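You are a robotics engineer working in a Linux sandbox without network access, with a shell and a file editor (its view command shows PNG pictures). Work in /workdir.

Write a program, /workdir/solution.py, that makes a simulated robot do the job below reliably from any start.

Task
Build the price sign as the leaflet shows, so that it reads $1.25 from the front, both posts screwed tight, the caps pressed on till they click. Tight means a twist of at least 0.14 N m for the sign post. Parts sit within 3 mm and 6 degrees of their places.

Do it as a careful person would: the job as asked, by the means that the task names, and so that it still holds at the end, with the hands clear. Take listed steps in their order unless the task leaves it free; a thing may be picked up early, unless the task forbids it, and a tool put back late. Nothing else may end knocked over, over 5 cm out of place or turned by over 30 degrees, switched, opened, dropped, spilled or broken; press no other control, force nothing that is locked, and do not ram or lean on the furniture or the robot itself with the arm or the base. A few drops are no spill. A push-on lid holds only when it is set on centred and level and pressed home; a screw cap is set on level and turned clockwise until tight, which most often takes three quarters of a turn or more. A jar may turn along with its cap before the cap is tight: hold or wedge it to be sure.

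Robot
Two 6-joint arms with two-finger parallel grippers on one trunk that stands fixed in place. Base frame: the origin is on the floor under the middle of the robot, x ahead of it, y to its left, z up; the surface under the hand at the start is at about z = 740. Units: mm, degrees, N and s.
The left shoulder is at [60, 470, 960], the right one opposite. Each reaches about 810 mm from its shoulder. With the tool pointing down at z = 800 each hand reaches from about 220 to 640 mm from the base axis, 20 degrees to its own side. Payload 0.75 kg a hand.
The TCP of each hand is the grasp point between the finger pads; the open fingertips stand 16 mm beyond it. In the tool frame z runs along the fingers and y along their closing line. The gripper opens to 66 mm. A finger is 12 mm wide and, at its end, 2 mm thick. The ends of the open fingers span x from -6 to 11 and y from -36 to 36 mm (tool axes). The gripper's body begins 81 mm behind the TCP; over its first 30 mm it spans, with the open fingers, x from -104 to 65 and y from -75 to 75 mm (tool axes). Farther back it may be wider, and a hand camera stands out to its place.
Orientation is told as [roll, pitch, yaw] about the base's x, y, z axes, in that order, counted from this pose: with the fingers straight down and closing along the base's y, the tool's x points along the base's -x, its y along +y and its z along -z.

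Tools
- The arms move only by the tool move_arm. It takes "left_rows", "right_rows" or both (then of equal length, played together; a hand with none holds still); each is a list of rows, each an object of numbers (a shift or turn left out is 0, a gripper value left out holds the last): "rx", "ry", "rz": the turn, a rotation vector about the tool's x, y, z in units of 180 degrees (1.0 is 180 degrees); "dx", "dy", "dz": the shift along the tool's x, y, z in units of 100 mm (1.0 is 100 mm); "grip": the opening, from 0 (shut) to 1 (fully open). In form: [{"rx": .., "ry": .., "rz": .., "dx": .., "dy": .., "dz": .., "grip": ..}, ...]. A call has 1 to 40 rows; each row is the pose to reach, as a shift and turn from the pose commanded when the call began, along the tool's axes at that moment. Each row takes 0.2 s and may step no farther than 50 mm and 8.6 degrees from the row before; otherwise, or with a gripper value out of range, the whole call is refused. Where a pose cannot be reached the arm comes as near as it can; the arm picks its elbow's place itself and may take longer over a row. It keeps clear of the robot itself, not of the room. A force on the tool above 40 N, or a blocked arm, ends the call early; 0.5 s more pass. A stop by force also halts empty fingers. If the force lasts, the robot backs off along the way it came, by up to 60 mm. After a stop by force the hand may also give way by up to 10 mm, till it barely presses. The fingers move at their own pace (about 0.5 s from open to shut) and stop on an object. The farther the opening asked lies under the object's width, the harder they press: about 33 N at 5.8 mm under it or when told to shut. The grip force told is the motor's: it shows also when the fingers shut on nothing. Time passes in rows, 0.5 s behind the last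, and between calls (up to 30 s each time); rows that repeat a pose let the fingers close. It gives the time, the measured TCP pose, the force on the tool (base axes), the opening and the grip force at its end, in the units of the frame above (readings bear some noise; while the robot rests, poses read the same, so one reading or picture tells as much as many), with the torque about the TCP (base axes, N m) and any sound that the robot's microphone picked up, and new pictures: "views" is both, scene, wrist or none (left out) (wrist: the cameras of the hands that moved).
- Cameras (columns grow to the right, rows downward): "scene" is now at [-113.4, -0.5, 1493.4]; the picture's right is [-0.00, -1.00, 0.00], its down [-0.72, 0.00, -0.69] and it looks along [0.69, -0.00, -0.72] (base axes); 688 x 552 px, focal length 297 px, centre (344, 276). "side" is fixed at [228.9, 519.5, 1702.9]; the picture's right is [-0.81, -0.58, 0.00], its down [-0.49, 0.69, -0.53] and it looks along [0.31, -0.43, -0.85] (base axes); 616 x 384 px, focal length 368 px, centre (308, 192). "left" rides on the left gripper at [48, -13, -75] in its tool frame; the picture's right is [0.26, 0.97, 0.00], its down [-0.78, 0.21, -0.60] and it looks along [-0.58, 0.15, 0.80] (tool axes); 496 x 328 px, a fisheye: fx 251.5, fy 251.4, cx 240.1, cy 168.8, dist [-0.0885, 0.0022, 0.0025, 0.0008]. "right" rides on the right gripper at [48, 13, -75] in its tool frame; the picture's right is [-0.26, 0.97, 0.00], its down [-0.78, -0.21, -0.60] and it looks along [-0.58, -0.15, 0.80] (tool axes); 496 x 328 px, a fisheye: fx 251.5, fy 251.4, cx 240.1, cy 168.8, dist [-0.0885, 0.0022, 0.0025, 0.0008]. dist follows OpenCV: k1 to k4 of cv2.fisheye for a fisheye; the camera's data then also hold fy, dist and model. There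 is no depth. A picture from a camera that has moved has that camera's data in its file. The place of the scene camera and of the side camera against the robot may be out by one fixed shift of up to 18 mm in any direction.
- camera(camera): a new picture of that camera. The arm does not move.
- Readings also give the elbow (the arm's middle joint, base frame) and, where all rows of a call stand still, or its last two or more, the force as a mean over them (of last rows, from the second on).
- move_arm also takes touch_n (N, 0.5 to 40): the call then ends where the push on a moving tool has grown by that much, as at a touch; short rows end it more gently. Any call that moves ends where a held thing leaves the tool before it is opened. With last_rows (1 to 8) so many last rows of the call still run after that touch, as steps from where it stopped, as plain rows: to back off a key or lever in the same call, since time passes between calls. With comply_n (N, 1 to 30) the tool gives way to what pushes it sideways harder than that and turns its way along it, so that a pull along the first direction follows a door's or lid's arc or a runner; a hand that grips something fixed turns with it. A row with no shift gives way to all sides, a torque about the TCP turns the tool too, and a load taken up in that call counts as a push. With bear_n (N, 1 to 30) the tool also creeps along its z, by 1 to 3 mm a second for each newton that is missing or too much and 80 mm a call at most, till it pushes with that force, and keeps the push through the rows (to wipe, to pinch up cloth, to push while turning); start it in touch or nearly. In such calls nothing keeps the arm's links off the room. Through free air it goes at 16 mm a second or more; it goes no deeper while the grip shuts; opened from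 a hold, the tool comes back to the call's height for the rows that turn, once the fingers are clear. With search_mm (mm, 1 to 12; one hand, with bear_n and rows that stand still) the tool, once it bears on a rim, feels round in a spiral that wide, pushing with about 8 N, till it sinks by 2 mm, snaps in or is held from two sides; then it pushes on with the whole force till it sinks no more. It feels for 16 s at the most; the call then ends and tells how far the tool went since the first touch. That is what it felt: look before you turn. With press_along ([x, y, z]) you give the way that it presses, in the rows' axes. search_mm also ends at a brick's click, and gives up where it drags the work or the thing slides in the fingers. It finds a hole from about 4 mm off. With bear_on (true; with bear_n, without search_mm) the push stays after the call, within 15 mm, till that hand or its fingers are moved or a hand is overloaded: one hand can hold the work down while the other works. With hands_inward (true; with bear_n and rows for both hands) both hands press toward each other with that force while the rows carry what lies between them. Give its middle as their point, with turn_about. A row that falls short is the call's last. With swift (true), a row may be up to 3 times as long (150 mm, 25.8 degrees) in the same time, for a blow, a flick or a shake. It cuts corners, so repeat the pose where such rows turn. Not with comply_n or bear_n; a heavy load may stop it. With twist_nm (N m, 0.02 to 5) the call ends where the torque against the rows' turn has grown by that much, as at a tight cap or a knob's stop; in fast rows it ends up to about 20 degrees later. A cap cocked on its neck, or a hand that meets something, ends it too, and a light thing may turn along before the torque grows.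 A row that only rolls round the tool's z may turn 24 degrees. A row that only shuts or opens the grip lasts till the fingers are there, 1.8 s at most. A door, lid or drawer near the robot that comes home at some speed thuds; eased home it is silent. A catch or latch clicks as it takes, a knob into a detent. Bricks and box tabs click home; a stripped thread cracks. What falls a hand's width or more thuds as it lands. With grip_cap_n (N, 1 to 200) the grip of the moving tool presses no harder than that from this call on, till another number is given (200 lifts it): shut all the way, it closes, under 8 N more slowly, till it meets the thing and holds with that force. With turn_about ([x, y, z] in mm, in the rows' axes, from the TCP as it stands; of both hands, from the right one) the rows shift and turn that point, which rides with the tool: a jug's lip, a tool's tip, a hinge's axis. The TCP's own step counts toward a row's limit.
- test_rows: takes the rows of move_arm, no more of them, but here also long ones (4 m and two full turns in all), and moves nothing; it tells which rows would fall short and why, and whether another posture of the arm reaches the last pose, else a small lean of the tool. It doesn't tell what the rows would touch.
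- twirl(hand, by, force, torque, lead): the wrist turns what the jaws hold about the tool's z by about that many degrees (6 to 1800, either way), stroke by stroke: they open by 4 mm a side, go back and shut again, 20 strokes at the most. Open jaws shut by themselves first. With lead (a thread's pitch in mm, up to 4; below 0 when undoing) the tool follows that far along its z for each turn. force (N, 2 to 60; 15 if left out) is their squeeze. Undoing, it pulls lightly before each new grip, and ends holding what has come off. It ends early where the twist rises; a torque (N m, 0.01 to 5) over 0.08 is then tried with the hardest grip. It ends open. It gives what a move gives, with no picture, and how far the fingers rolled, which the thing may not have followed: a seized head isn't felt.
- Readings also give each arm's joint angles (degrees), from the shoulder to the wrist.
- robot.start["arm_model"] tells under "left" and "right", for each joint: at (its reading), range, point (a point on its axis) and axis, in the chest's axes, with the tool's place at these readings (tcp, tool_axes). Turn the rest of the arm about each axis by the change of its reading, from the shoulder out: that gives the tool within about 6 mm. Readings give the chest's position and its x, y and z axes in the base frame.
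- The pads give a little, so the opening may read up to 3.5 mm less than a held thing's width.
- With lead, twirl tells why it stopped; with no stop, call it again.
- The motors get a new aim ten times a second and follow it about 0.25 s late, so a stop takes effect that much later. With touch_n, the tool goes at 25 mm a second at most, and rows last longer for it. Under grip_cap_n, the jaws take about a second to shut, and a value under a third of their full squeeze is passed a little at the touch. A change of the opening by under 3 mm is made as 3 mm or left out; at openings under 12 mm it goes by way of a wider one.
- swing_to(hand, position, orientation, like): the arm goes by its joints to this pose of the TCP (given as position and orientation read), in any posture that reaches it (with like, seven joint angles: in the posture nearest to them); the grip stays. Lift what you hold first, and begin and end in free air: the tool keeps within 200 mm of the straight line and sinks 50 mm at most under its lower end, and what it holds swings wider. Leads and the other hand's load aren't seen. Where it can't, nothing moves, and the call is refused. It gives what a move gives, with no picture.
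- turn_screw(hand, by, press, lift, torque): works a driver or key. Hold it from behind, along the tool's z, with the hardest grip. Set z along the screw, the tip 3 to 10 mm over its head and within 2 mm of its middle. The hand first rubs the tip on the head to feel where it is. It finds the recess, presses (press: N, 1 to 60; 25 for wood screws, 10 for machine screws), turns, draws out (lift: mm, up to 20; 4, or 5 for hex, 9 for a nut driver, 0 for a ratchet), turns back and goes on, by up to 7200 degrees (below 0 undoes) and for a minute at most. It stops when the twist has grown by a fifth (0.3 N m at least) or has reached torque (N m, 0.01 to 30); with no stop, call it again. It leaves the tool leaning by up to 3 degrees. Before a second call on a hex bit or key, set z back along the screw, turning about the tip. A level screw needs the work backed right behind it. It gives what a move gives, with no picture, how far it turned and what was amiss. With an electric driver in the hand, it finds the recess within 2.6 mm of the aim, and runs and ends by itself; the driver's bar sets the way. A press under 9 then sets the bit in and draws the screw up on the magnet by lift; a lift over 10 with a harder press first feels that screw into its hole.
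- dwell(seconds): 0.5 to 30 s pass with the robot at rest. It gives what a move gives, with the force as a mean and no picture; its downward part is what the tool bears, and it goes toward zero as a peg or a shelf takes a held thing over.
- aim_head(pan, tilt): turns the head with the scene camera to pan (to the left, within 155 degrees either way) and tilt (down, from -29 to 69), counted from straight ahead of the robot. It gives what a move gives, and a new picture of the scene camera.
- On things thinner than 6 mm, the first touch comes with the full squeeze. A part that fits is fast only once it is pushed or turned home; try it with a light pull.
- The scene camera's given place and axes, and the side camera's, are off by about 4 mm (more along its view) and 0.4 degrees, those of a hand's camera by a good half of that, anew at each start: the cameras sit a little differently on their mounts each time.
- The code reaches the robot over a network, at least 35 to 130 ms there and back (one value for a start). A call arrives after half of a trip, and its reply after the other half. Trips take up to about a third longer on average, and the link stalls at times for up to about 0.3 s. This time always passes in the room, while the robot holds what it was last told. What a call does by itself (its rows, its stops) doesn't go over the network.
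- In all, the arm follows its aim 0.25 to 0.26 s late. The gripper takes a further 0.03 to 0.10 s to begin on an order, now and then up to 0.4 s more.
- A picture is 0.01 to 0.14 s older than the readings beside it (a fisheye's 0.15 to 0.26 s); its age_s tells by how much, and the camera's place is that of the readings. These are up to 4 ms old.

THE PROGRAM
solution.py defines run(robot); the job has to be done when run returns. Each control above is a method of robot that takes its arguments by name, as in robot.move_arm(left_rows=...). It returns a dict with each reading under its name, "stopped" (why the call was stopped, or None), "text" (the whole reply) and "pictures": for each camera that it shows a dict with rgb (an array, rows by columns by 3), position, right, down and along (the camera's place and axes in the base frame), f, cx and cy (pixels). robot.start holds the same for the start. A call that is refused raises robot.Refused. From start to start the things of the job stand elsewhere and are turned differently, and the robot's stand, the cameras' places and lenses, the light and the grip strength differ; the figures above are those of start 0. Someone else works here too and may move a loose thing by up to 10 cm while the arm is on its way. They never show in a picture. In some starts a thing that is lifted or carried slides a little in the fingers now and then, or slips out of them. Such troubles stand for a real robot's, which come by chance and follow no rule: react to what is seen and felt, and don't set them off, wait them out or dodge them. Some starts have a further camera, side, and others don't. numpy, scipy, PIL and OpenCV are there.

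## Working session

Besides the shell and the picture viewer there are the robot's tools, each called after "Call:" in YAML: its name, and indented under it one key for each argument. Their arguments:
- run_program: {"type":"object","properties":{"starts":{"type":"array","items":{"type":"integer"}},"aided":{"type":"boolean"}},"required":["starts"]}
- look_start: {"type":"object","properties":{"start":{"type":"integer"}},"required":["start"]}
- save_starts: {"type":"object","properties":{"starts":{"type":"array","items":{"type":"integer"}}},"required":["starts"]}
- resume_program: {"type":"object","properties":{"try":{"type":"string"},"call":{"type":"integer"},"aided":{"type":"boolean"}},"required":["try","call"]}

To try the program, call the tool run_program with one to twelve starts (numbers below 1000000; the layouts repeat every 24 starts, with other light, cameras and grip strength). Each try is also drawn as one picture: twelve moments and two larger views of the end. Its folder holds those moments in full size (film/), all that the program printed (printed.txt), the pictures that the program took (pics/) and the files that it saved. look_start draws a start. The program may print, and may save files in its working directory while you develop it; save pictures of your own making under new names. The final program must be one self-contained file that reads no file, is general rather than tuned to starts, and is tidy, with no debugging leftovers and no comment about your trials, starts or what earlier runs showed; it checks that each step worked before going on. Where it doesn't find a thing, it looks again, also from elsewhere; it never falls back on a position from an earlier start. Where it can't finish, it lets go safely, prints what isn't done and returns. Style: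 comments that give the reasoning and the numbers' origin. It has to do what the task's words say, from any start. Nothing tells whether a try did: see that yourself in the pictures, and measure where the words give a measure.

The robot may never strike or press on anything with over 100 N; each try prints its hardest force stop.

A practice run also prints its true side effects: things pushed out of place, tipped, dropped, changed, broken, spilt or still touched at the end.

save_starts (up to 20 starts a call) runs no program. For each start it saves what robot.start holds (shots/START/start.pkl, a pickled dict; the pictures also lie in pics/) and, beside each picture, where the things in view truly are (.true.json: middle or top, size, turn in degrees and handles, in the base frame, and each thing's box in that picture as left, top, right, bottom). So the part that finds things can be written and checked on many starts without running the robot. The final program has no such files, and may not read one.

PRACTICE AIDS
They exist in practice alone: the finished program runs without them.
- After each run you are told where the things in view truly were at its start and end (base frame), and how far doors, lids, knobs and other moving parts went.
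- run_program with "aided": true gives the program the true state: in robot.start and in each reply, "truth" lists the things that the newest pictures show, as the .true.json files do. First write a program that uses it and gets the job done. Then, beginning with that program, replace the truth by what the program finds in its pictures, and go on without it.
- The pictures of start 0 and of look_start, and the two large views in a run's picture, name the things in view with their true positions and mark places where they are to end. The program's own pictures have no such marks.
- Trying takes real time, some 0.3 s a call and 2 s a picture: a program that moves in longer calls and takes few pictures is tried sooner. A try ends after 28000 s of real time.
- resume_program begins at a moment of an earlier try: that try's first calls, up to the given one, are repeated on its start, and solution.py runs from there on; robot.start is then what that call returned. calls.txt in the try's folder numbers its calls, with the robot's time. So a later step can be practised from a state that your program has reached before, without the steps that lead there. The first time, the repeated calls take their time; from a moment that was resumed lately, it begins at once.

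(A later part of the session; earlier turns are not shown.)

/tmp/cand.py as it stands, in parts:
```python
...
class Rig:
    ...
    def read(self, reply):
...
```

```bash
cd /workdir && cat src/l_fitting.py src/k_site.py
```

```text
# ---------------------------------------------------------------------------
# Fitting a held part into its seat, watched by both hands' cameras.
# ---------------------------------------------------------------------------

class Seat:
    """A part's place on the thing that carries it. It begins to enter so many mm above that place,
    with the points of its underside that lie at these x."""

    def __init__(self, parent, point, entry, ends=(0.0,)):
        self.parent, self.place, self.entry, self.ends = parent, pose(point), entry, ends

    def pose(self, height=0.0):
        return self.parent.pose @ self.place @ pose(UP * height)

    def miss(self, part):
        return gap(self.pose(), part.pose)

    def heights(self, part):
        return carry(inverse(self.pose()) @ part.pose, [(x, 0, 0) for x in self.ends])[:, 2]

    def spin_like(self, place):
        self.place = self.place @ pose(R=rot_z(30 * round(yaw_of(inverse(self.pose()) @ place) / 30)))


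# Where a watching hand has the thing that it watches, in its tool's frame: ahead of the open fingers.
WATCHED_AT = ((25, 0, 80), (15, 0, 115), (0, 0, 160), (0, 0, 210), (-25, 0, 75))
# The aims (x, y, yaw) of one try after the other. The holes have 0.7 mm of play, and the pictures may be as far out.
DITHER = ((0, 0, 0), (0, 0, 0), (0.6, 0, 0), (-0.6, 0, 0), (0, 0.6, 0), (0, -0.6, 0), (0, 0, 0.3), (0, 0, -0.3),
          (1.2, 0, 0), (-1.2, 0, 0))

HOVER = 7.0  # mm over a rim from which a part is lined up; a move may miss by half of that
NUDGES = 3


class Fitting(Siting):
    def watch(self, worker, tools, point):
        """Stations the free hand where its camera sees a point across the working hand's line of sight."""
        arm = self.other(worker)
        postures = [q for q in (worker.aim(T, 1) for T in tools) if q is not None]
        busy = [solid for q in postures for solid in worker.solids(q, FULL_OPENING)]
        sight = unit((point - (tools[0] @ worker.camera.place)[:3, 3]) * (1, 1, 0))
        screens = busy + FIXTURES[:1] + [(body.shape, body.pose) for body in self.bodies if body is not worker.held]
        stations = [arm.q] + [arm.aim(pose(point, tool_axes(yaw, pitch)) @ pose(np.negative(at)), 1)
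                              for yaw in range(0, 360, 15) for pitch in (20, 35, 50, 62) for at in WATCHED_AT]

        def worth(q):
            camera = arm.pose_at(q) @ arm.camera.place
            ray = point - camera[:3, 3]
            if unit(ray) @ camera[:3, 2] < 0.8:
                return 0.0
            # It should look down a little, to see the rims of holes; staying put saves a move.
            return ((0.15 + abs(np.cross(sight, unit(ray * (1, 1, 0)))[2])) * ramp(-unit(ray)[2], -0.2, 0.4) / length(ray)
                    * (1.1 if q is arm.q else 1))

        obstacles, blocked = self.obstacles(arm, other_arm=False), 0
        for q in sorted((q for q in stations if reserve(q) > 3), key=worth, reverse=True):
            eye = (arm.pose_at(q) @ arm.camera.place)[:3, 3]
            near = point + 16 * unit(eye - point)
            if (self.room(arm, q, obstacles, 25) < 25 or clearance(arm.solids(q), busy, 30) < 30
                    or any(shape.hides(carry(inverse(T), eye), carry(inverse(T), [near]), 2)[0] for shape, T in screens)):
                continue
            if q is arm.q:
                return
            # If the working arm bars the way to one station after another, it is passed more closely.
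            path = blocked < 8 and self.route(arm, q, blocked < 3)
            if path:
                if self.follow(arm, path, 200 if blocked < 3 else 100, FULL_OPENING):
                    raise Stuck("the %s arm was stopped on its way" % arm.hand)
                return
            blocked += 1
        self.make_room(worker, postures)

    def bring(self, arm, seat, watched=(0, 0, 0), lean=pose()):
        """Carries the held part to just above its seat; watched is the point of it that the other hand looks at."""
        def goal(height):
            return self.tool_for(arm, seat.pose(seat.entry) @ lean @ pose(UP * height))

        def room(height):
            q = arm.aim(goal(height))
            return -99.0 if reserve(q) < -5 else self.room(arm, q, obstacles, 16) - height / 50

        # A long move may end 10 mm off, so it ends where the part has most room: for a tile, over its neighbour.
        obstacles = self.obstacles(arm, other_arm=False)
        height = max((14, 22, 40, 60, 78), key=room)
        self.travel(arm, goal(height), onward=height)
        self.watch(arm, [goal(10), goal(-min(seat.entry, 15) * (lean[2, 2] > 0.99))], carry(seat.pose(seat.entry), watched))
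        self.check_seat(arm, seat)
        if height > 22:  # it has to pass close by its neighbours
            self.steer(arm, goal(height - 4), 2.0, 1.5)
        self.slide(arm, goal(HOVER), 50)
        if length(gap(arm.pose, goal(HOVER))[:3]) > 12:
            raise Stuck("the %s ran into something" % arm.held.kind)

    def check_seat(self, arm, seat, jolted=True):
        self.check_hold(arm, self.other(arm), jolted=jolted)
        if seat.parent.missing:
            raise Stuck("the %s is not where it was" % seat.parent.kind)

    def enter(self, arm, seat, rim, depth, lean=pose(), deeper=0.0):
        """Lowers the held part past the rim that is so high above its place, to so many mm below that.
        The arm is so soft that a miss presses with a few newtons only. From above, a part that stands before the
        mouth looks much like one that is a little way in; with deeper, it has to prove it by going on that far."""
        part = arm.held
        for aside in DITHER:
            def mouth():
                return seat.pose(rim) @ standing(*aside, z=0)

            def goal(height, shift=(0, 0, 0)):
                return self.tool_for(arm, mouth() @ standing(*shift, z=height) @ lean)

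            for looks in range(3):
                self.check_seat(arm, seat, jolted=looks == 0)
                if self.steer(arm, goal(HOVER), 3.0, 1.0, 1):
                    break
            self.slide(arm, goal(HOVER / 2), 30)
            self.slide(arm, goal(-depth), 20, free=False)
            for nudges in range(NUDGES + 1):
                self.check_seat(arm, seat)
                if depth < deeper and seat.heights(part).max() < rim - depth / 2:
                    depth = deeper
                    self.slide(arm, goal(-depth), 25, free=False)
                    self.check_seat(arm, seat)
                miss = gap(mouth(), part.pose @ inverse(lean))
                if seat.heights(part).max() < rim - depth / 2 and length(miss[:2]) < 3.5:
                    return
                if nudges == NUDGES or length(miss[:3]) > 5:
                    break
                if part.kind.endswith("tile") and miss[2] < -0.6:
                    miss[1] = 0  # its low corner is in: a push against the slot's wall would only jam it
                # Moves scatter by about a millimetre. But slid over the rim, on past the mouth, the part drops in
                # as it passes; a newton aside overcomes the rubbing of a newton or two downward.
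                way = -unit(miss[:2])
                beyond = (*(way - miss[:2] / 2), -1.5 * miss[5])
                path = [arm.aim(goal(height, beyond)) for height in (miss[2] - 2, -depth)]
                if any(q is None for q in path):
                    break
                self.follow(arm, path, 12, push=mouth()[:3, :2] @ way - UP, free=False)
            self.slide(arm, goal(HOVER), 40, free=False)
        raise Stuck("the %s does not go in" % part.kind)

    def leave(self, arm, seat, opening, back):
        part = arm.held
        self.relax(arm)
        self.let_go(arm, opening)
        self.rest_in(part, seat)
        self.back_off(arm, back)

    def rest_in(self, part, seat):
        """The part has been let go in its seat, where it may have stuck on the way down."""
        self.belief.put(part, seat.parent, seat.place, sigmas((0.6, 0.6, 3.0), (1.5, 1.5, 0 if part.kind in ROUND else 1.0)))
        self.belief.loosen(self.base, on_table(self.base, 0.3, 0.15))

    def is_home(self, part, seat):
        """Looks whether a part is all the way down in its seat, whose walls then keep it within the 3 mm and
        6 degrees that are allowed."""
        self.confirm(part, *self.arms.values())
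        miss, heights = seat.miss(part), seat.heights(part)
        return length(miss[:2]) < 5 and -5 < heights.min() and heights.max() < 2.0 and length(miss[3:5]) < 8

    def press(self, arm, force):
        """Pushes straight down where the hand is, harder and harder. Tells whether something clicked."""
        clicks = self.clicks
        for newtons in np.arange(6, force + 1, 5):
            stopped = self.follow(arm, [arm.q], 50, push=-newtons * UP, free=False) or self.play(arm, [arm.command] * 2)
            if stopped or self.clicks > clicks:
                break
        self.relax(arm)
        return self.clicks > clicks

    def press_on(self, part, x, force):
        """Presses on a part's top with the fingertips; on a dome they stand apart, so as not to slide off."""
        top, gape = part.shape.high[2], 8 * (part.kind == "cap")
        pokes = [Grip((x, 0, top), yaw, pitch, FINGERTIP, 0, gape, pitch / 15) for yaw in COMPASS for pitch in (0, 15, 30)]
        options = [(self.ease_of_taking(arm, part, part.pose, poke), arm, poke)
                   for arm in self.arms.values() for poke in pokes]
        options = [(ease - poke.cost, arm, poke) for ease, arm, poke in options if ease is not None]
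        if not options:
            raise Stuck("no hand can press on the %s" % part.kind)
        _, arm, poke = max(options, key=lambda option: option[0])

        def goal(back):
            return part.pose @ poke.place @ pose((0, 0, -back))

        self.approach(arm, goal, (35, 20), 30)
        self.confirm(part, arm)
        self.slide(arm, goal(5), 50, gape)
        self.steer(arm, goal(3), 1.0, 1.0, 3)
        self.slide(arm, goal(-1), 25, free=False)
        clicked = self.press(arm, force)
        self.belief.loosen(part, np.diag(sigmas((0.3, 0.3, 3.0), (1.0, 1.0, 0.0)) ** 2))
        self.back_off(arm, 35)
        self.grip(arm, FULL_OPENING)
        self.watch(arm, [arm.pose], carry(part.pose, (x, 0, top / 2)))
        return clicked

    def settle(self, part, seat):
        """Makes sure that a part has gone all the way down, pressing on its higher end if it has not."""
        forces = [6, 12]
        while not self.is_home(part, seat):
            if not forces:
                raise Stuck("the %s does not sit in its place" % part.kind)
            self.press_on(part, 0.7 * seat.ends[seat.heights(part).argmax()], forces.pop(0))
        self.fix_in(part, seat)

    def fix_in(self, part, seat):
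        tilts = (0.3, 0.1, 0.2) if part.kind.endswith("rail") else (1.5, 0.5, 0.5)  # flat things can lean in their slots
        self.belief.pin(part, seat.place, sigmas((0.4, 0.4, 0.2), tilts))


# ---------------------------------------------------------------------------
# Bringing the base to where both arms can work on it. It is too wide for the fingers,
# so it is slid over the table by its studs.
# ---------------------------------------------------------------------------

# The left arm must stand upright over both studs, and the right one must face the slots.
SITE = (355.0, 118.0, -28.0)
STUDS = np.array([(-STUD_X, STUD_Y), (STUD_X, STUD_Y)])
BASE_HALF = np.array([132.0, 47.5])
FRICTION_RADIUS = 131.0  # the base rubs on its corners; this decides how it swings behind a stud
SLIDING_FORCE = 9.0
REGRIP_COST, CLEARING_COST = 200.0, 400.0  # in mm of sliding


def on_base(states, points):
    """Where points of the base lie for each of its states (x, y, yaw)."""
    c, s = np.cos(np.radians(states[:, 2:3])), np.sin(np.radians(states[:, 2:3]))
    x, y = np.asarray(points, float).T
    return np.stack([states[:, 0:1] + c * x - s * y, states[:, 1:2] + s * x + c * y], -1)


def from_base(states, points):
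    """For each state of the base, how far each point lies from it."""
    c, s = np.cos(np.radians(states[:, 2:3])), np.sin(np.radians(states[:, 2:3]))
    x, y = points[:, 0] - states[:, 0:1], points[:, 1] - states[:, 1:2]
    return np.hypot(np.maximum(np.abs(c * x + s * y) - BASE_HALF[0], 0),
                    np.maximum(np.abs(c * y - s * x) - BASE_HALF[1], 0))


BASE_CORNERS = BASE_HALF * [(1, 1), (1, -1), (-1, -1), (-1, 1)]


def upright_span(arm):
    """How far from its shoulder a stud may be for the arm to rise straight off the post on it, which takes
    the TCP to 190 mm over the table. The arm's errors change this by about 10 mm."""
    shoulder = SHOULDER[arm.hand][:2]
    way = unit(on_base(np.array([SITE]), STUDS)[0, 1] - shoulder)
    return next((span for span in range(578, 562, -1)
                 if reserve(arm.aim(pose((*(shoulder + (span + 1) * way), TABLE + 190), tool_axes()), 1)) >= 0), 562)


def site_reserve(states, span):
    """By how many mm a state of the base is within what the later steps need."""
    left = span - length(on_base(states, STUDS) - SHOULDER["left"][:2]).max(1)
    wrists = on_base(states, [(x, STUD_Y - 141) for x in SLOT_X[::4]])  # the right one's, pitched by 45 degrees
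    right = 548 - length(wrists - SHOULDER["right"][:2]).max(1)  # the screwing draws the base up to 18 mm away
    deck = on_base(states, BASE_CORNERS)[..., 0].min(1) - 200
    return np.min([left, right, deck, 2 * (20 - np.abs(wrap(states[:, 2] - SITE[2])))], 0)


def slides():
    """Short pulls at either stud: the stud, the pull's length, and, in the base's frame,
    the base's step (x, y, yaw) and the force that it takes (x, y)."""
    found = []
    for stud, reach, angle in itertools.product((0, 1), (24.0, 9.0), np.radians(COMPASS)):
        across = np.array([-STUDS[stud, 1], STUDS[stud, 0]])
        pull = reach * np.array([np.cos(angle), np.sin(angle)])
        # Dry friction: the base turns by the pull's moment over the friction radius squared.
        force = np.linalg.solve(np.eye(2) + np.outer(across, across) / FRICTION_RADIUS ** 2, pull)
        yaw = np.degrees(across @ force / FRICTION_RADIUS ** 2)
        found.append((stud, reach, *(STUDS[stud] + pull - rot_z(yaw)[:2, :2] @ STUDS[stud]), yaw,
                      *(SLIDING_FORCE * force / np.hypot(length(force), across @ force / FRICTION_RADIUS))))
    return np.array(found)


SLIDES = slides()


def plan_slide(start, span, fixed, loose, barred):
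    """A* over the base's states. loose lists (points, berth, is tall) of things that can be cleared away;
    no stud can be taken near the points in barred. Gives the states, the slides between them,
    and the indices of the things in the way."""
    steps, first = SLIDES, np.array([start])
    berths = [min(berth, from_base(first, points).min() - 2) for points, berth, _ in loose]
    wall = min(12, from_base(first, fixed).min() - 2)
    deck = min(205, on_base(first, BASE_CORNERS)[..., 0].min() - 2)
    site = on_base(np.array([SITE]), STUDS)
    nodes = np.zeros((1000000, 9))  # x, y, yaw, stud, things hit (bits), cost, parent, is a goal, last slide
    nodes[0], count = (*start, -1, 0, 0, -1, 0, 0), 1
    cheapest = np.full((100, 100, 72, 2), np.inf)  # for cells of 10 mm and 5 degrees
    waiting, guesses = np.array([0]), np.zeros(1)
    while len(waiting) and count < len(nodes) - 300 * len(steps):
        order = np.argsort(guesses)
        now = min(300, np.sum(guesses <= guesses[order[0]] + 25))
        batch, waiting, guesses = waiting[order[:now]], waiting[order[now:]], guesses[order[now:]]
        if nodes[batch, 7].any():
            way = [nodes[batch[nodes[batch, 7] > 0][0]]]
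            while way[0][6] >= 0:
                way.insert(0, nodes[int(way[0][6])])
            way = np.array(way)
            return way[:, :3], steps[way[1:, 8].astype(int)], [i for i in range(len(loose)) if int(way[-1, 4]) >> i & 1]
        old, step = np.repeat(nodes[batch], len(steps), 0), np.tile(steps, (len(batch), 1))
        new = np.c_[on_base(nodes[batch], steps[:, 2:4]).reshape(-1, 2), old[:, 2] + step[:, 4], step[:, 0], old[:, 4:6],
                    np.repeat(batch, len(steps)), 0 * old[:, 0], np.tile(np.arange(len(steps)), len(batch))]
        taken, held = (np.where(step[:, :1] == 0, *on_base(states, STUDS).swapaxes(0, 1)) for states in (old, new))
        reach = np.min([length(np.array([taken, held]) - SHOULDER[hand][:2]).max(0) for hand in HANDS], 0)
        # The fingers have to be set anew for another stud, and also where the force takes another line.
        change = 1 - np.abs(np.sum(unit(step[:, 5:]) * unit(steps[old[:, 8].astype(int), 5:]), 1))
        new[:, 5] += (step[:, 1] * (1 + np.maximum(reach - 570, 0) / 60) + 2
                      + REGRIP_COST * np.where(old[:, 3] == step[:, 0], 0.6 * np.sqrt(np.abs(change)), 1))
        cells = np.ravel_multi_index(np.round(new[:, :4] / (10, 10, 5, 1)).astype(int).T, cheapest.shape, "wrap")
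        corners = on_base(new, BASE_CORNERS)[..., 0]
        keep = ((new[:, 5] < cheapest.flat[cells] - 10) & (reach < 700) & (held[:, 0] > 245) & (corners.min(1) > deck)
                & (corners.max(1) < 740))
        for point in barred:
            keep &= (old[:, 3] == step[:, 0]) | (length(held - point) > 60)
        keep[keep] = from_base(new[keep], fixed).min(1) > wall
        new, held, cells = new[keep], held[keep], cells[keep]
        studs, hit = on_base(new, STUDS), new[:, 4].astype(int)
        goal = site_reserve(new, span) > (span - 546) / 4  # half of the best that there is
        for i, (points, berth, tall) in enumerate(loose):
            near = from_base(new, points).min(1) < np.where(goal, berth + 6, berths[i])
            if tall:  # in the way of the hand as well
                near |= np.where(goal, length(studs - points.mean(0)).min(1), length(held - points.mean(0))) < 80
            new[:, 5] += CLEARING_COST * (near & (hit >> i & 1 == 0))
            hit |= near.astype(int) << i
        new[:, 4], new[:, 7] = hit, goal
        order = np.argsort(new[:, 5])
        order = order[np.unique(cells[order], return_index=True)[1]]
        order = order[new[order, 5] < cheapest.flat[cells[order]] - 10]
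        cheapest.flat[cells[order]] = new[order, 5]
        new, fresh = new[order], count + np.arange(len(order))
        nodes[fresh], count = new, count + len(order)
        # A degree of turn takes about 4 mm of pull.
        ahead = np.maximum(1.3 * (length(studs[order] - site).max(1) - 25), 4.5 * (np.abs(wrap(new[:, 2] - SITE[2])) - 15))
        waiting, guesses = np.r_[waiting, fresh], np.r_[guesses, new[:, 5] + np.maximum(ahead, 0)]
    raise Stuck("the base has no way to its working place")


def thinned(points, cell=14.0):
    return points[np.unique(np.round(points / cell), axis=0, return_index=True)[1]]


class Siting(Handling):
    def place_base(self, base):
        barred, cleared = [], []
        for _ in range(30):
            loose = [body for body in self.bodies if body.parent is None and body.kind in GRIPS]
            if any(body.lost for body in (base, *loose)):
                raise Stuck("something is no longer where it was")
            things = [(thinned(footprint(body)), 24 if body.kind == "post" else 14, body.kind == "post") for body in loose]
            start, span = state_of(base.pose), upright_span(self.left)
            if site_reserve(start[None], span)[0] > 0:
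                return
            fixed = thinned(np.vstack([footprint(body) for body in self.all("rack", "stand")]), 25)
            states, steps, hit = plan_slide(start, span, fixed, things, barred)
            swept = thinned(on_base(states, base.shape.skin[:, :2]).reshape(-1, 2))
            if hit:
                self.relocate(min((loose[i] for i in hit), key=lambda body: body.kind != "post"), swept)
            elif not self.pull(base, states, steps):
                # A post may stand where the hand would have to be; if not, the stud is out of reach.
                stud = on_base(start[None], STUDS)[0, int(steps[0, 0])]
                post = min(self.all("post"), key=lambda post: (post in cleared, length(stud - post.pose[:2, 3])))
                if post in cleared or length(stud - post.pose[:2, 3]) > 230:
                    barred.append(stud)
                else:
                    cleared.append(post)
                    self.relocate(post, swept)
        raise Stuck("the base does not come to its working place")

    def stud_grip(self, base, places, steps):
        """The (number of steps, arm, grip) that gets the base farthest."""
        options = []
        for arm, yaw, pitch in itertools.product(self.arms.values(), range(0, 360, 15), (0, 20, 35, 48)):
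            grip = Grip((*STUDS[int(steps[0, 0])], 25.5 + pitch / 40), yaw, pitch, 9 + pitch / 30, 7.6, 24, pitch / 20)
            # Pulled along the pads rather than across them, the stud creeps by up to 13 % of the way.
            along = np.abs(steps[:, 5:] @ rot_z(yaw)[:2, 0]) / SLIDING_FORCE
            creep = np.cumsum(steps[:, 1] * 0.13 * np.maximum(along - 0.35, 0.03) / 0.55)
            path = [arm.aim(places[0] @ grip.place, 1)]
            for place in places[1:1 + np.sum(creep < 4)]:
                q = arm.aim(place @ grip.place, 1)
                if min(reserve(q), reserve(path[0])) < 4 or np.abs(q - path[-1]).max() > 45:
                    break
                path.append(q)
            if len(path) > 1:
                score = len(path) - grip.cost / 3 - creep[len(path) - 2] / 3 - abs(path[0][5]) / 300
                options.append((score, path, arm, grip))
        best = (-99.0, 0, None, None)
        for score, path, arm, grip in sorted(options, key=lambda option: -option[0]):
            if score > best[0] and self.ease_of_taking(arm, base, base.pose, grip) is not None:
                obstacles = self.obstacles(arm, [base], other_arm=False)
                free = next((i for i, q in enumerate(path) if not self.can_pull(arm, q, obstacles)), len(path)) - 1
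                if free > 0 and score + 1 + free - len(path) > best[0]:
                    best = (score + 1 + free - len(path), free, arm, grip)
        return best[1:]

    def can_pull(self, arm, q, obstacles):
        """Whether the hand has room in a posture, and also on its way there or back, where it is open."""
        way = [(joints(arm.hand, forward(arm.hand, q) @ pose((0, 0, -back))), opening, needed)
               for back, opening, needed in ((0, 8, 10), (35, 32, 5), (70, FULL_OPENING, 5))]
        return all(at is None or self.room(arm, at, obstacles, needed, opening) >= needed for at, opening, needed in way)

    def pull(self, base, states, steps):
        """Slides the base through as many of the states as one grip on a stud allows."""
        other = (steps[:, 0] != steps[0, 0]) | (np.abs(states[1:, 2] - states[0, 2]) > 75)
        steps = steps[:np.argmax(np.r_[other, True])]
        places = [standing(*state) for state in states[:len(steps) + 1]]
        count, arm, grip = self.stud_grip(base, places, steps)
        if arm is None:
            return False
        self.make_room(arm, [joints(arm.hand, place @ grip.place) for place in places[:count + 1]])
        self.close_in(arm, base, grip)
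        self.clasp(arm, grip, "stud")
        seat, now = inverse(base.pose) @ arm.pose, base.pose @ inverse(places[0])
        effort, stopped = 1.0, None
        for i in list(range(count)) + [count - 1]:
            goal = now @ places[i + 1] @ seat
            q, force = arm.aim(goal), places[i][:3, :2] @ steps[i, 5:]
            # An arm that pushes away from its shoulder also bears down, which can lock the base; so it lifts a little.
            lift = 0.55 * max(force @ unit((goal[:3, 3] - SHOULDER[arm.hand]) * (1, 1, 0)), 0)
            stopped = q is None or self.follow(arm, [q], 70, push=effort * force + lift * UP, free=False)
            if stopped:
                break
            # The force is only known roughly: go by how far the hand is left behind.
            strain = give(arm.hand, q, force) / np.sqrt(SOFTNESS)
            effort = np.clip(effort + 0.7 * ((q - arm.q) / np.sqrt(SOFTNESS)) @ strain / (strain @ strain), 0.3, 1.8)
        self.relax(arm)
        self.grip(arm, grip.opening)
        self.lay(base, standing(*state_of(arm.pose @ inverse(seat))), 8.0, 6.0)
        self.back_off(arm, 70)
        self.grip(arm, FULL_OPENING)
        self.confirm(base, arm)
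        return True
```

```bash
cd /workdir && cp /tmp/cand.py bak/final040.py && rm -rf bak/src040 && cp -r src bak/src040 && cp bak/final040.py solution.py && python -c "import ast;ast.parse(open('solution.py').read())" && grep -n -i 'truth\|open(\|dev_\|log(' solution.py | head
```

```text
383:    dark = -np.log((r + g + b) / 3 + 12)
385:    return np.stack([blue, (np.minimum(r, g) - b) / (g + b + 20), red, dark, np.log(np.minimum(r, b) + 12),
1361:    r, g, b = np.log(smooth / (np.median(table, 0) if len(table) else 128)).transpose(2, 0, 1)
1425:    level = np.log(cv2.GaussianBlur(view.rgb, (0, 0), 0.7) + 12)
1506:        levels.append(np.log(view.sample(view.rgb, pixels[None])[0].mean(1) + 8))
1536:    level = np.log(view.sample(view.rgb, pixels.reshape(*x.shape, 2))[..., 0] + 8)
```

Call:
run_program:
  starts: [191,192,193,194,195,196,197,198,199,258,259,260]

```text
start 191: the program ran to its end; ended at 1310 s after 777 calls; force stops 0; side effects: none; picture: runs/040_start191/film.png
truly, at the start (base frame, mm): sign base middle [379.0, 70.0, 755.0], turned -51.0 degrees; tile rail middle [684.0, -351.0, 750.0], turned 7.0 degrees; five tile middle [588.0, -112.0, 780.0], turned -90.0 degrees; dollar tile middle [588.0, -216.0, 780.0], turned -90.0 degrees; point tile middle [588.0, -268.0, 780.0], turned -90.0 degrees; two tile middle [653.0, -138.0, 812.0], turned -90.0 degrees; one tile middle [653.0, -242.0, 812.0], turned -90.0 degrees; grooved rail middle [539.0, -145.0, 751.0], turned 85.0 degrees; red header card middle [660.0, 370.0, 786.0], turned -90.0 degrees; white foot card middle [616.0, 370.0, 767.0], turned -90.0 degrees; sign post middle [483.0, 288.0, 813.0], turned 113.0 degrees; sign post middle [352.0, 301.0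, 813.0], turned 59.0 degrees; post cap middle [449.0, 453.0, 751.0], turned 33.0 degrees; post cap middle [577.0, 503.0, 751.0], turned -69.0 degrees; divider middle [513.0, -585.0, 773.0], turned 0.0 degrees; divider middle [513.0, -545.0, 773.0], turned 0.0 degrees
truly, at the end (base frame, mm): sign base middle [346.0, 138.0, 755.0], turned -27.0 degrees; tile rail middle [349.0, 145.0, 806.0], turned 153.0 degrees; five tile middle [415.0, 111.0, 838.0], turned -27.0 degrees; dollar tile middle [283.0, 178.0, 838.0], turned -27.0 degrees; point tile middle [349.0, 145.0, 838.0], turned -27.0 degrees; two tile middle [378.0, 130.0, 838.0], turned -27.0 degrees; one tile middle [319.0, 159.0, 838.0], turned -27.0 degrees; grooved rail middle [350.0, 145.0, 880.0], turned 153.0 degrees; red header card middle [349.0, 146.0, 921.0], turned -27.0 degrees; white foot card middle [332.0, 110.0, 767.0], turned -27.0 degrees; sign post middle [250.0, 196.0, 829.0], turned -118.0 degrees; sign post middle [450.0, 95.0, 829.0], turned -155.0 degrees; post cap middle [450.0, 95.0, 903.0], turned 5.0 degrees; post cap middle [250.0, 196.0, 903.0], turned -158.0 degrees; divider middle [513.0, -465.0, 773.0], turned 0.0 degrees; divider middle [513.0, -505.0, 773.0], turned 0.0 degrees
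the right cap: the cap is not where it was
The sign is built and reads $1.25

start 192: the program ran to its end; ended at 1310 s after 834 calls; force stops 0; side effects: none; picture: runs/040_start192/film.png
truly, at the start (base frame, mm): sign base middle [586.0, 107.0, 755.0], turned -66.0 degrees; tile rail middle [343.0, 66.0, 750.0], turned 88.0 degrees; five tile middle [588.0, -112.0, 780.0], turned -90.0 degrees; dollar tile middle [588.0, -216.0, 780.0], turned -90.0 degrees; point tile middle [588.0, -268.0, 780.0], turned -90.0 degrees; two tile middle [653.0, -138.0, 812.0], turned -90.0 degrees; one tile middle [653.0, -242.0, 812.0], turned -90.0 degrees; grooved rail middle [499.0, -236.0, 751.0], turned -95.0 degrees; red header card middle [660.0, 370.0, 786.0], turned -90.0 degrees; white foot card middle [616.0, 370.0, 767.0], turned -90.0 degrees; sign post middle [408.0, 303.0, 813.0], turned 87.0 degrees; sign post middle [424.0, 236.0, 813.0], turned 82.0 degrees; post cap middle [432.0, 460.0, 751.0], turned 56.0 degrees; post cap middle [532.0, 443.0, 751.0], turned -45.0 degrees; three tile middle [588.0, -164.0, 780.0], turned -90.0 degrees; seven tile middle [653.0, -190.0, 812.0], turned -90.0 degrees
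truly, at the end (base frame, mm): sign base middle [359.0, 129.0, 755.0], turned -21.0 degrees; tile rail middle [361.0, 136.0, 806.0], turned 159.0 degrees; five tile middle [430.0, 109.0, 838.0], turned -21.0 degrees; dollar tile middle [292.0, 162.0, 838.0], turned -21.0 degrees; point tile middle [361.0, 136.0, 838.0], turned -20.0 degrees; two tile middle [392.0, 124.0, 838.0], turned -21.0 degrees; one tile middle [330.0, 147.0, 838.0], turned -21.0 degrees; grooved rail middle [362.0, 136.0, 880.0], turned 159.0 degrees; red header card middle [361.0, 135.0, 921.0], turned -21.0 degrees; white foot card middle [348.0, 99.0, 767.0], turned -21.0 degrees; sign post middle [257.0, 176.0, 829.0], turned -141.0 degrees; sign post middle [466.0, 96.0, 829.0], turned 104.0 degrees; post cap middle [466.0, 96.0, 903.0], turned 36.0 degrees; post cap middle [257.0, 176.0, 903.0], turned -96.0 degrees; divider middle [513.0, -465.0, 773.0], turned 0.0 degrees; divider middle [513.0, -505.0, 773.0], turned 0.0 degrees
bringing the grooved rail within reach: the right arm was stopped: stopped in row 22 (right hand): the held thing left the tool; the commanded pose is now the measured one
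The sign is built and reads $1.25

start 193: the program ran to its end; ended at 1251 s after 824 calls; force stops 0; side effects: none; picture: runs/040_start193/film.png
truly, at the start (base frame, mm): sign base middle [616.0, 59.0, 755.0], turned -105.0 degrees; tile rail middle [317.0, -144.0, 750.0], turned 94.0 degrees; five tile middle [588.0, -162.0, 780.0], turned -90.0 degrees; dollar tile middle [588.0, -266.0, 780.0], turned -90.0 degrees; point tile middle [588.0, -318.0, 780.0], turned -90.0 degrees; two tile middle [653.0, -188.0, 812.0], turned -90.0 degrees; one tile middle [653.0, -292.0, 812.0], turned -90.0 degrees; grooved rail middle [432.0, -286.0, 751.0], turned -101.0 degrees; red header card middle [660.0, 320.0, 786.0], turned -90.0 degrees; white foot card middle [616.0, 320.0, 767.0], turned -90.0 degrees; sign post middle [493.0, 161.0, 813.0], turned 108.0 degrees; sign post middle [374.0, 307.0, 813.0], turned 69.0 degrees; post cap middle [406.0, 364.0, 751.0], turned 60.0 degrees; post cap middle [468.0, 394.0, 751.0], turned 18.0 degrees; divider middle [513.0, -635.0, 773.0], turned 0.0 degrees; divider middle [513.0, -595.0, 773.0], turned 0.0 degrees
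truly, at the end (base frame, mm): sign base middle [348.0, 102.0, 755.0], turned -21.0 degrees; tile rail middle [350.0, 109.0, 806.0], turned -21.0 degrees; five tile middle [418.0, 82.0, 838.0], turned -21.0 degrees; dollar tile middle [281.0, 135.0, 838.0], turned -21.0 degrees; point tile middle [350.0, 108.0, 838.0], turned -21.0 degrees; two tile middle [380.0, 97.0, 838.0], turned -21.0 degrees; one tile middle [319.0, 120.0, 838.0], turned -21.0 degrees; grooved rail middle [350.0, 109.0, 880.0], turned 159.0 degrees; red header card middle [350.0, 108.0, 921.0], turned -21.0 degrees; white foot card middle [336.0, 72.0, 767.0], turned -21.0 degrees; sign post middle [246.0, 149.0, 829.0], turned -125.0 degrees; sign post middle [455.0, 69.0, 829.0], turned -138.0 degrees; post cap middle [455.0, 69.0, 903.0], turned -81.0 degrees; post cap middle [246.0, 149.0, 903.0], turned -30.0 degrees; divider middle [513.0, -515.0, 773.0], turned 0.0 degrees; divider middle [513.0, -555.0, 773.0], turned 0.0 degrees
The sign is built and reads $1.25

start 194: the program ran to its end; ended at 1366 s after 885 calls; force stops 0; side effects: none; picture: runs/040_start194/film.png
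truly, at the start (base frame, mm): sign base middle [494.0, 33.0, 755.0], turned 108.0 degrees; tile rail middle [512.0, -294.0, 750.0], turned 79.0 degrees; five tile middle [588.0, -162.0, 780.0], turned -90.0 degrees; dollar tile middle [588.0, -266.0, 780.0], turned -90.0 degrees; point tile middle [588.0, -318.0, 780.0], turned -90.0 degrees; two tile middle [653.0, -188.0, 812.0], turned -90.0 degrees; one tile middle [653.0, -292.0, 812.0], turned -90.0 degrees; grooved rail middle [320.0, -207.0, 751.0], turned -64.0 degrees; red header card middle [660.0, 320.0, 786.0], turned -90.0 degrees; white foot card middle [616.0, 320.0, 767.0], turned -90.0 degrees; sign post middle [379.0, 220.0, 813.0], turned 115.0 degrees; sign post middle [520.0, 215.0, 813.0], turned 78.0 degrees; post cap middle [509.0, 312.0, 751.0], turned -102.0 degrees; post cap middle [499.0, 412.0, 751.0], turned 70.0 degrees; divider middle [513.0, -635.0, 773.0], turned 0.0 degrees; divider middle [513.0, -595.0, 773.0], turned 0.0 degrees
truly, at the end (base frame, mm): sign base middle [351.0, 107.0, 755.0], turned -23.0 degrees; tile rail middle [353.0, 113.0, 806.0], turned -23.0 degrees; five tile middle [421.0, 84.0, 838.0], turned -23.0 degrees; dollar tile middle [285.0, 142.0, 838.0], turned -23.0 degrees; point tile middle [353.0, 113.0, 838.0], turned -23.0 degrees; two tile middle [383.0, 100.0, 838.0], turned -23.0 degrees; one tile middle [323.0, 126.0, 838.0], turned -23.0 degrees; grooved rail middle [353.0, 114.0, 880.0], turned 157.0 degrees; red header card middle [353.0, 113.0, 921.0], turned -23.0 degrees; white foot card middle [337.0, 78.0, 767.0], turned -23.0 degrees; sign post middle [456.0, 70.0, 829.0], turned -68.0 degrees; sign post middle [251.0, 159.0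, 829.0], turned -148.0 degrees; post cap middle [456.0, 70.0, 903.0], turned -94.0 degrees; post cap middle [251.0, 159.0, 903.0], turned 15.0 degrees; divider middle [513.0, -515.0, 773.0], turned 0.0 degrees; divider middle [513.0, -555.0, 773.0], turned 0.0 degrees
The sign is built and reads $1.25

start 195: the program ran to its end; ended at 1240 s after 797 calls; force stops 0; side effects: none; picture: runs/040_start195/film.png
truly, at the start (base frame, mm): sign base middle [571.0, 64.0, 755.0], turned 73.0 degrees; tile rail middle [338.0, -89.0, 750.0], turned 103.0 degrees; five tile middle [588.0, -162.0, 780.0], turned -90.0 degrees; dollar tile middle [588.0, -266.0, 780.0], turned -90.0 degrees; point tile middle [588.0, -318.0, 780.0], turned -90.0 degrees; two tile middle [653.0, -188.0, 812.0], turned -90.0 degrees; one tile middle [653.0, -292.0, 812.0], turned -90.0 degrees; grooved rail middle [435.0, -165.0, 751.0], turned -88.0 degrees; red header card middle [660.0, 320.0, 786.0], turned -90.0 degrees; white foot card middle [616.0, 320.0, 767.0], turned -90.0 degrees; sign post middle [580.0, 288.0, 813.0], turned 58.0 degrees; sign post middle [577.0, 350.0, 813.0], turned 68.0 degrees; post cap middle [466.0, 349.0, 751.0], turned -140.0 degrees; post cap middle [542.0, 495.0, 751.0], turned 93.0 degrees; three tile middle [588.0, -214.0, 780.0], turned -90.0 degrees; seven tile middle [653.0, -240.0, 812.0], turned -90.0 degrees
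truly, at the end (base frame, mm): sign base middle [337.0, 113.0, 755.0], turned -34.0 degrees; tile rail middle [341.0, 119.0, 806.0], turned 146.0 degrees; five tile middle [402.0, 78.0, 838.0], turned -34.0 degrees; dollar tile middle [279.0, 160.0, 838.0], turned -33.0 degrees; point tile middle [340.0, 119.0, 838.0], turned -34.0 degrees; two tile middle [368.0, 101.0, 838.0], turned -34.0 degrees; one tile middle [313.0, 137.0, 838.0], turned -34.0 degrees; grooved rail middle [341.0, 119.0, 880.0], turned 146.0 degrees; red header card middle [342.0, 119.0, 921.0], turned -34.0 degrees; white foot card middle [319.0, 87.0, 767.0], turned -34.0 degrees; sign post middle [434.0, 57.0, 829.0], turned 76.0 degrees; sign post middle [248.0, 182.0, 829.0], turned 166.0 degrees; post cap middle [434.0, 57.0, 903.0], turned -145.0 degrees; post cap middle [248.0, 182.0, 903.0], turned 29.0 degrees; divider middle [513.0, -515.0, 773.0], turned 0.0 degrees; divider middle [513.0, -555.0, 773.0], turned 0.0 degrees
bringing the grooved rail within reach: the grooved rail is not where it was
The sign is built and reads $1.25

start 196: the program ran to its end; ended at 1368 s after 969 calls; force stops 0; side effects: none; picture: runs/040_start196/film.png
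truly, at the start (base frame, mm): sign base middle [579.0, 113.0, 755.0], turned -13.0 degrees; tile rail middle [381.0, 118.0, 750.0], turned 97.0 degrees; five tile middle [588.0, -162.0, 780.0], turned -90.0 degrees; dollar tile middle [588.0, -266.0, 780.0], turned -90.0 degrees; point tile middle [588.0, -318.0, 780.0], turned -90.0 degrees; two tile middle [653.0, -188.0, 812.0], turned -90.0 degrees; one tile middle [653.0, -292.0, 812.0], turned -90.0 degrees; grooved rail middle [367.0, -316.0, 751.0], turned -122.0 degrees; red header card middle [660.0, 320.0, 786.0], turned -90.0 degrees; white foot card middle [616.0, 320.0, 767.0], turned -90.0 degrees; sign post middle [521.0, 245.0, 813.0], turned 110.0 degrees; sign post middle [468.0, 251.0, 813.0], turned 111.0 degrees; post cap middle [526.0, 291.0, 751.0], turned 115.0 degrees; post cap middle [519.0, 351.0, 751.0], turned 98.0 degrees; divider middle [513.0, -635.0, 773.0], turned 0.0 degrees; divider middle [513.0, -595.0, 773.0], turned 0.0 degrees
truly, at the end (base frame, mm): sign base middle [360.0, 116.0, 755.0], turned -34.0 degrees; tile rail middle [363.0, 121.0, 806.0], turned 146.0 degrees; five tile middle [424.0, 80.0, 838.0], turned -34.0 degrees; dollar tile middle [302.0, 162.0, 838.0], turned -34.0 degrees; point tile middle [364.0, 121.0, 838.0], turned -34.0 degrees; two tile middle [390.0, 103.0, 838.0], turned -34.0 degrees; one tile middle [336.0, 139.0, 838.0], turned -34.0 degrees; grooved rail middle [364.0, 122.0, 880.0], turned 146.0 degrees; red header card middle [365.0, 121.0, 921.0], turned -34.0 degrees; white foot card middle [342.0, 88.0, 767.0], turned -34.0 degrees; sign post middle [271.0, 184.0, 829.0], turned -116.0 degrees; sign post middle [457.0, 59.0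, 829.0], turned -103.0 degrees; post cap middle [457.0, 59.0, 903.0], turned 113.0 degrees; post cap middle [271.0, 184.0, 903.0], turned 64.0 degrees; divider middle [513.0, -515.0, 773.0], turned 0.0 degrees; divider middle [513.0, -555.0, 773.0], turned 0.0 degrees
bringing the base within reach: the base is not where it was
bringing the grooved rail within reach: the grooved rail is not where it was
The sign is built and reads $1.25

start 197: the program ran to its end; ended at 1179 s after 805 calls; force stops 0; side effects: none; picture: runs/040_start197/film.png
truly, at the start (base frame, mm): sign base middle [355.0, 120.0, 755.0], turned 75.0 degrees; tile rail middle [473.0, -227.0, 750.0], turned -96.0 degrees; five tile middle [588.0, -162.0, 780.0], turned -90.0 degrees; dollar tile middle [588.0, -266.0, 780.0], turned -90.0 degrees; point tile middle [588.0, -318.0, 780.0], turned -90.0 degrees; two tile middle [653.0, -188.0, 812.0], turned -90.0 degrees; one tile middle [653.0, -292.0, 812.0], turned -90.0 degrees; grooved rail middle [355.0, -162.0, 751.0], turned -58.0 degrees; red header card middle [660.0, 320.0, 786.0], turned -90.0 degrees; white foot card middle [616.0, 320.0, 767.0], turned -90.0 degrees; sign post middle [508.0, 223.0, 813.0], turned 93.0 degrees; sign post middle [382.0, 321.0, 813.0], turned 122.0 degrees; post cap middle [449.0, 377.0, 751.0], turned -173.0 degrees; post cap middle [558.0, 440.0, 751.0], turned 121.0 degrees; divider middle [513.0, -635.0, 773.0], turned 0.0 degrees; divider middle [513.0, -595.0, 773.0], turned 0.0 degrees
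truly, at the end (base frame, mm): sign base middle [367.0, 132.0, 755.0], turned -24.0 degrees; tile rail middle [370.0, 139.0, 806.0], turned 156.0 degrees; five tile middle [438.0, 108.0, 838.0], turned -23.0 degrees; dollar tile middle [302.0, 169.0, 838.0], turned -24.0 degrees; point tile middle [370.0, 139.0, 838.0], turned -23.0 degrees; two tile middle [400.0, 125.0, 838.0], turned -24.0 degrees; one tile middle [340.0, 152.0, 838.0], turned -24.0 degrees; grooved rail middle [370.0, 139.0, 880.0], turned 156.0 degrees; red header card middle [370.0, 138.0, 921.0], turned -24.0 degrees; white foot card middle [353.0, 103.0, 767.0], turned -24.0 degrees; sign post middle [473.0, 94.0, 829.0], turned -132.0 degrees; sign post middle [268.0, 185.0, 829.0], turned -106.0 degrees; post cap middle [473.0, 94.0, 903.0], turned 42.0 degrees; post cap middle [268.0, 185.0, 903.0], turned 66.0 degrees; divider middle [513.0, -515.0, 773.0], turned 0.0 degrees; divider middle [513.0, -555.0, 773.0], turned 0.0 degrees
The sign is built and reads $1.25

start 198: the program ran to its end; ended at 1172 s after 775 calls; force stops 0; side effects: none; picture: runs/040_start198/film.png
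truly, at the start (base frame, mm): sign base middle [402.0, 177.0, 755.0], turned -27.0 degrees; tile rail middle [375.0, -10.0, 750.0], turned -9.0 degrees; five tile middle [588.0, -62.0, 780.0], turned -90.0 degrees; dollar tile middle [588.0, -166.0, 780.0], turned -90.0 degrees; point tile middle [588.0, -218.0, 780.0], turned -90.0 degrees; two tile middle [653.0, -88.0, 812.0], turned -90.0 degrees; one tile middle [653.0, -192.0, 812.0], turned -90.0 degrees; grooved rail middle [636.0, 137.0, 751.0], turned -88.0 degrees; red header card middle [660.0, 420.0, 786.0], turned -90.0 degrees; white foot card middle [616.0, 420.0, 767.0], turned -90.0 degrees; sign post middle [558.0, 341.0, 813.0], turned 103.0 degrees; sign post middle [460.0, 410.0, 813.0], turned 124.0 degrees; post cap middle [360.0, 371.0, 751.0], turned 77.0 degrees; post cap middle [482.0, 539.0, 751.0], turned 49.0 degrees; three tile middle [588.0, -114.0, 780.0], turned -90.0 degrees; seven tile middle [653.0, -140.0, 812.0], turned -90.0 degrees
truly, at the end (base frame, mm): sign base middle [343.0, 119.0, 755.0], turned -26.0 degrees; tile rail middle [345.0, 125.0, 806.0], turned -26.0 degrees; five tile middle [411.0, 93.0, 838.0], turned -26.0 degrees; dollar tile middle [278.0, 157.0, 838.0], turned -26.0 degrees; point tile middle [345.0, 125.0, 838.0], turned -26.0 degrees; two tile middle [374.0, 111.0, 838.0], turned -26.0 degrees; one tile middle [315.0, 139.0, 838.0], turned -25.0 degrees; grooved rail middle [346.0, 126.0, 880.0], turned -26.0 degrees; red header card middle [346.0, 126.0, 921.0], turned -26.0 degrees; white foot card middle [329.0, 90.0, 767.0], turned -26.0 degrees; sign post middle [447.0, 77.0, 829.0], turned -140.0 degrees; sign post middle [245.0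, 174.0, 829.0], turned -132.0 degrees; post cap middle [447.0, 77.0, 903.0], turned 51.0 degrees; post cap middle [245.0, 174.0, 903.0], turned -6.0 degrees; divider middle [513.0, -415.0, 773.0], turned 0.0 degrees; divider middle [513.0, -455.0, 773.0], turned 0.0 degrees
The sign is built and reads $1.25

start 199: the program ran to its end; ended at 1254 s after 803 calls; force stops 0; side effects: none; picture: runs/040_start199/film.png
truly, at the start (base frame, mm): sign base middle [482.0, 86.0, 755.0], turned 41.0 degrees; tile rail middle [495.0, -221.0, 750.0], turned -73.0 degrees; five tile middle [588.0, -162.0, 780.0], turned -90.0 degrees; dollar tile middle [588.0, -266.0, 780.0], turned -90.0 degrees; point tile middle [588.0, -318.0, 780.0], turned -90.0 degrees; two tile middle [653.0, -188.0, 812.0], turned -90.0 degrees; one tile middle [653.0, -292.0, 812.0], turned -90.0 degrees; grooved rail middle [352.0, -173.0, 751.0], turned 110.0 degrees; red header card middle [660.0, 320.0, 786.0], turned -90.0 degrees; white foot card middle [616.0, 320.0, 767.0], turned -90.0 degrees; sign post middle [555.0, 256.0, 813.0], turned 82.0 degrees; sign post middle [491.0, 286.0, 813.0], turned 61.0 degrees; post cap middle [552.0, 401.0, 751.0], turned -69.0 degrees; post cap middle [530.0, 462.0, 751.0], turned 153.0 degrees; three tile middle [588.0, -214.0, 780.0], turned -90.0 degrees
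truly, at the end (base frame, mm): sign base middle [339.0, 103.0, 755.0], turned -13.0 degrees; tile rail middle [340.0, 110.0, 806.0], turned -13.0 degrees; five tile middle [412.0, 93.0, 838.0], turned -13.0 degrees; dollar tile middle [269.0, 126.0, 838.0], turned -13.0 degrees; point tile middle [340.0, 109.0, 838.0], turned -13.0 degrees; two tile middle [373.0, 102.0, 838.0], turned -13.0 degrees; one tile middle [309.0, 117.0, 838.0], turned -13.0 degrees; grooved rail middle [341.0, 110.0, 880.0], turned -13.0 degrees; red header card middle [341.0, 110.0, 921.0], turned -13.0 degrees; white foot card middle [332.0, 71.0, 767.0], turned -13.0 degrees; sign post middle [232.0, 136.0, 829.0], turned -152.0 degrees; sign post middle [450.0, 84.0, 829.0], turned -154.0 degrees; post cap middle [450.0, 84.0, 903.0], turned -112.0 degrees; post cap middle [232.0, 136.0, 903.0], turned 110.0 degrees; divider middle [513.0, -515.0, 773.0], turned 0.0 degrees; divider middle [513.0, -555.0, 773.0], turned 0.0 degrees
bringing the base within reach: the base is not where it was
The sign is built and reads $1.25

start 258: the program ran to its end; ended at 1592 s after 1063 calls; force stops 0; side effects: none; picture: runs/040_start258/film.png
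truly, at the start (base frame, mm): sign base middle [592.0, 65.0, 755.0], turned 113.0 degrees; tile rail middle [485.0, -279.0, 750.0], turned -76.0 degrees; five tile middle [588.0, -162.0, 780.0], turned -90.0 degrees; dollar tile middle [588.0, -266.0, 780.0], turned -90.0 degrees; point tile middle [588.0, -318.0, 780.0], turned -90.0 degrees; two tile middle [653.0, -188.0, 812.0], turned -90.0 degrees; one tile middle [653.0, -292.0, 812.0], turned -90.0 degrees; grooved rail middle [346.0, -134.0, 751.0], turned -106.0 degrees; red header card middle [660.0, 320.0, 786.0], turned -90.0 degrees; white foot card middle [616.0, 320.0, 767.0], turned -90.0 degrees; sign post middle [404.0, 183.0, 813.0], turned 123.0 degrees; sign post middle [417.0, 272.0, 813.0], turned 119.0 degrees; post cap middle [451.0, 353.0, 751.0], turned 106.0 degrees; post cap middle [394.0, 483.0, 751.0], turned -130.0 degrees; divider middle [513.0, -635.0, 773.0], turned 0.0 degrees; slotted shelf base middle [565.0, -810.0, 748.0], turned -90.0 degrees
truly, at the end (base frame, mm): sign base middle [351.0, 112.0, 755.0], turned -23.0 degrees; tile rail middle [354.0, 118.0, 806.0], turned 157.0 degrees; five tile middle [422.0, 89.0, 838.0], turned -23.0 degrees; dollar tile middle [286.0, 147.0, 838.0], turned -23.0 degrees; point tile middle [354.0, 118.0, 838.0], turned -23.0 degrees; two tile middle [384.0, 105.0, 838.0], turned -23.0 degrees; one tile middle [324.0, 131.0, 838.0], turned -23.0 degrees; grooved rail middle [354.0, 118.0, 880.0], turned 157.0 degrees; red header card middle [355.0, 118.0, 921.0], turned -23.0 degrees; white foot card middle [338.0, 82.0, 768.0], turned -23.0 degrees; sign post middle [457.0, 75.0, 829.0], turned -135.0 degrees; sign post middle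 [251.0, 163.0, 829.0], turned -111.0 degrees; post cap middle [457.0, 75.0, 903.0], turned -36.0 degrees; post cap middle [251.0, 163.0, 903.0], turned 177.0 degrees; divider middle [513.0, -515.0, 773.0], turned 0.0 degrees; divider middle [513.0, -555.0, 773.0], turned 0.0 degrees
The sign is built and reads $1.25

start 259: the program ran to its end; ended at 1310 s after 843 calls; force stops 0; side effects: none; picture: runs/040_start259/film.png
truly, at the start (base frame, mm): sign base middle [423.0, 99.0, 755.0], turned 164.0 degrees; tile rail middle [585.0, -61.0, 750.0], turned -8.0 degrees; five tile middle [588.0, -162.0, 780.0], turned -90.0 degrees; dollar tile middle [588.0, -266.0, 780.0], turned -90.0 degrees; point tile middle [588.0, -318.0, 780.0], turned -90.0 degrees; two tile middle [653.0, -188.0, 812.0], turned -90.0 degrees; one tile middle [653.0, -292.0, 812.0], turned -90.0 degrees; grooved rail middle [408.0, -171.0, 751.0], turned -91.0 degrees; red header card middle [660.0, 320.0, 786.0], turned -90.0 degrees; white foot card middle [616.0, 320.0, 767.0], turned -90.0 degrees; sign post middle [389.0, 253.0, 813.0], turned 80.0 degrees; sign post middle [380.0, 313.0, 813.0], turned 114.0 degrees; post cap middle [575.0, 319.0, 751.0], turned 66.0 degrees; post cap middle [600.0, 494.0, 751.0], turned 10.0 degrees; divider middle [513.0, -635.0, 773.0], turned 0.0 degrees; divider middle [513.0, -595.0, 773.0], turned 0.0 degrees
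truly, at the end (base frame, mm): sign base middle [365.0, 125.0, 755.0], turned -18.0 degrees; tile rail middle [367.0, 131.0, 806.0], turned 163.0 degrees; five tile middle [438.0, 109.0, 838.0], turned -18.0 degrees; dollar tile middle [297.0, 153.0, 838.0], turned -17.0 degrees; point tile middle [367.0, 131.0, 838.0], turned -17.0 degrees; two tile middle [399.0, 121.0, 838.0], turned -17.0 degrees; one tile middle [336.0, 141.0, 838.0], turned -17.0 degrees; grooved rail middle [368.0, 132.0, 880.0], turned 163.0 degrees; red header card middle [368.0, 133.0, 921.0], turned -18.0 degrees; white foot card middle [356.0, 94.0, 767.0], turned -18.0 degrees; sign post middle [475.0, 98.0, 829.0], turned 65.0 degrees; sign post middle [261.0, 166.0, 829.0], turned -112.0 degrees; post cap middle [475.0, 98.0, 903.0], turned 19.0 degrees; post cap middle [261.0, 166.0, 903.0], turned -35.0 degrees; divider middle [513.0, -515.0, 773.0], turned 0.0 degrees; divider middle [513.0, -555.0, 773.0], turned 0.0 degrees
The sign is built and reads $1.25

start 260: the program ran to its end; ended at 1351 s after 808 calls; force stops 0; side effects: none; picture: runs/040_start260/film.png
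truly, at the start (base frame, mm): sign base middle [407.0, 86.0, 755.0], turned 29.0 degrees; tile rail middle [357.0, -244.0, 750.0], turned 53.0 degrees; five tile middle [588.0, -162.0, 780.0], turned -90.0 degrees; dollar tile middle [588.0, -266.0, 780.0], turned -90.0 degrees; point tile middle [588.0, -318.0, 780.0], turned -90.0 degrees; two tile middle [653.0, -188.0, 812.0], turned -90.0 degrees; one tile middle [653.0, -292.0, 812.0], turned -90.0 degrees; grooved rail middle [504.0, -179.0, 751.0], turned -82.0 degrees; red header card middle [660.0, 320.0, 786.0], turned -90.0 degrees; white foot card middle [616.0, 320.0, 767.0], turned -90.0 degrees; sign post middle [511.0, 229.0, 813.0], turned 103.0 degrees; sign post middle [409.0, 233.0, 813.0], turned 74.0 degrees; post cap middle [426.0, 284.0, 751.0], turned 107.0 degrees; post cap middle [496.0, 302.0, 751.0], turned 127.0 degrees; divider middle [513.0, -635.0, 773.0], turned 0.0 degrees; divider middle [513.0, -595.0, 773.0], turned 0.0 degrees
truly, at the end (base frame, mm): sign base middle [355.0, 106.0, 755.0], turned -16.0 degrees; tile rail middle [356.0, 113.0, 806.0], turned -16.0 degrees; five tile middle [428.0, 92.0, 838.0], turned -16.0 degrees; dollar tile middle [285.0, 133.0, 838.0], turned -16.0 degrees; point tile middle [356.0, 113.0, 838.0], turned -16.0 degrees; two tile middle [387.0, 104.0, 838.0], turned -16.0 degrees; one tile middle [325.0, 121.0, 838.0], turned -16.0 degrees; grooved rail middle [357.0, 114.0, 880.0], turned 164.0 degrees; red header card middle [358.0, 114.0, 921.0], turned -16.0 degrees; white foot card middle [345.0, 75.0, 767.0], turned -16.0 degrees; sign post middle [249.0, 145.0, 829.0], turned -127.0 degrees; sign post middle [464.0, 82.0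, 829.0], turned 15.0 degrees; post cap middle [464.0, 82.0, 903.0], turned -60.0 degrees; post cap middle [249.0, 145.0, 903.0], turned 110.0 degrees; divider middle [513.0, -515.0, 773.0], turned 0.0 degrees; divider middle [513.0, -555.0, 773.0], turned 0.0 degrees
the grooved rail: the left arm was stopped: stopped in row 6 (left hand): the held thing left the tool; the commanded pose is now the measured one
The sign is built and reads $1.25
```

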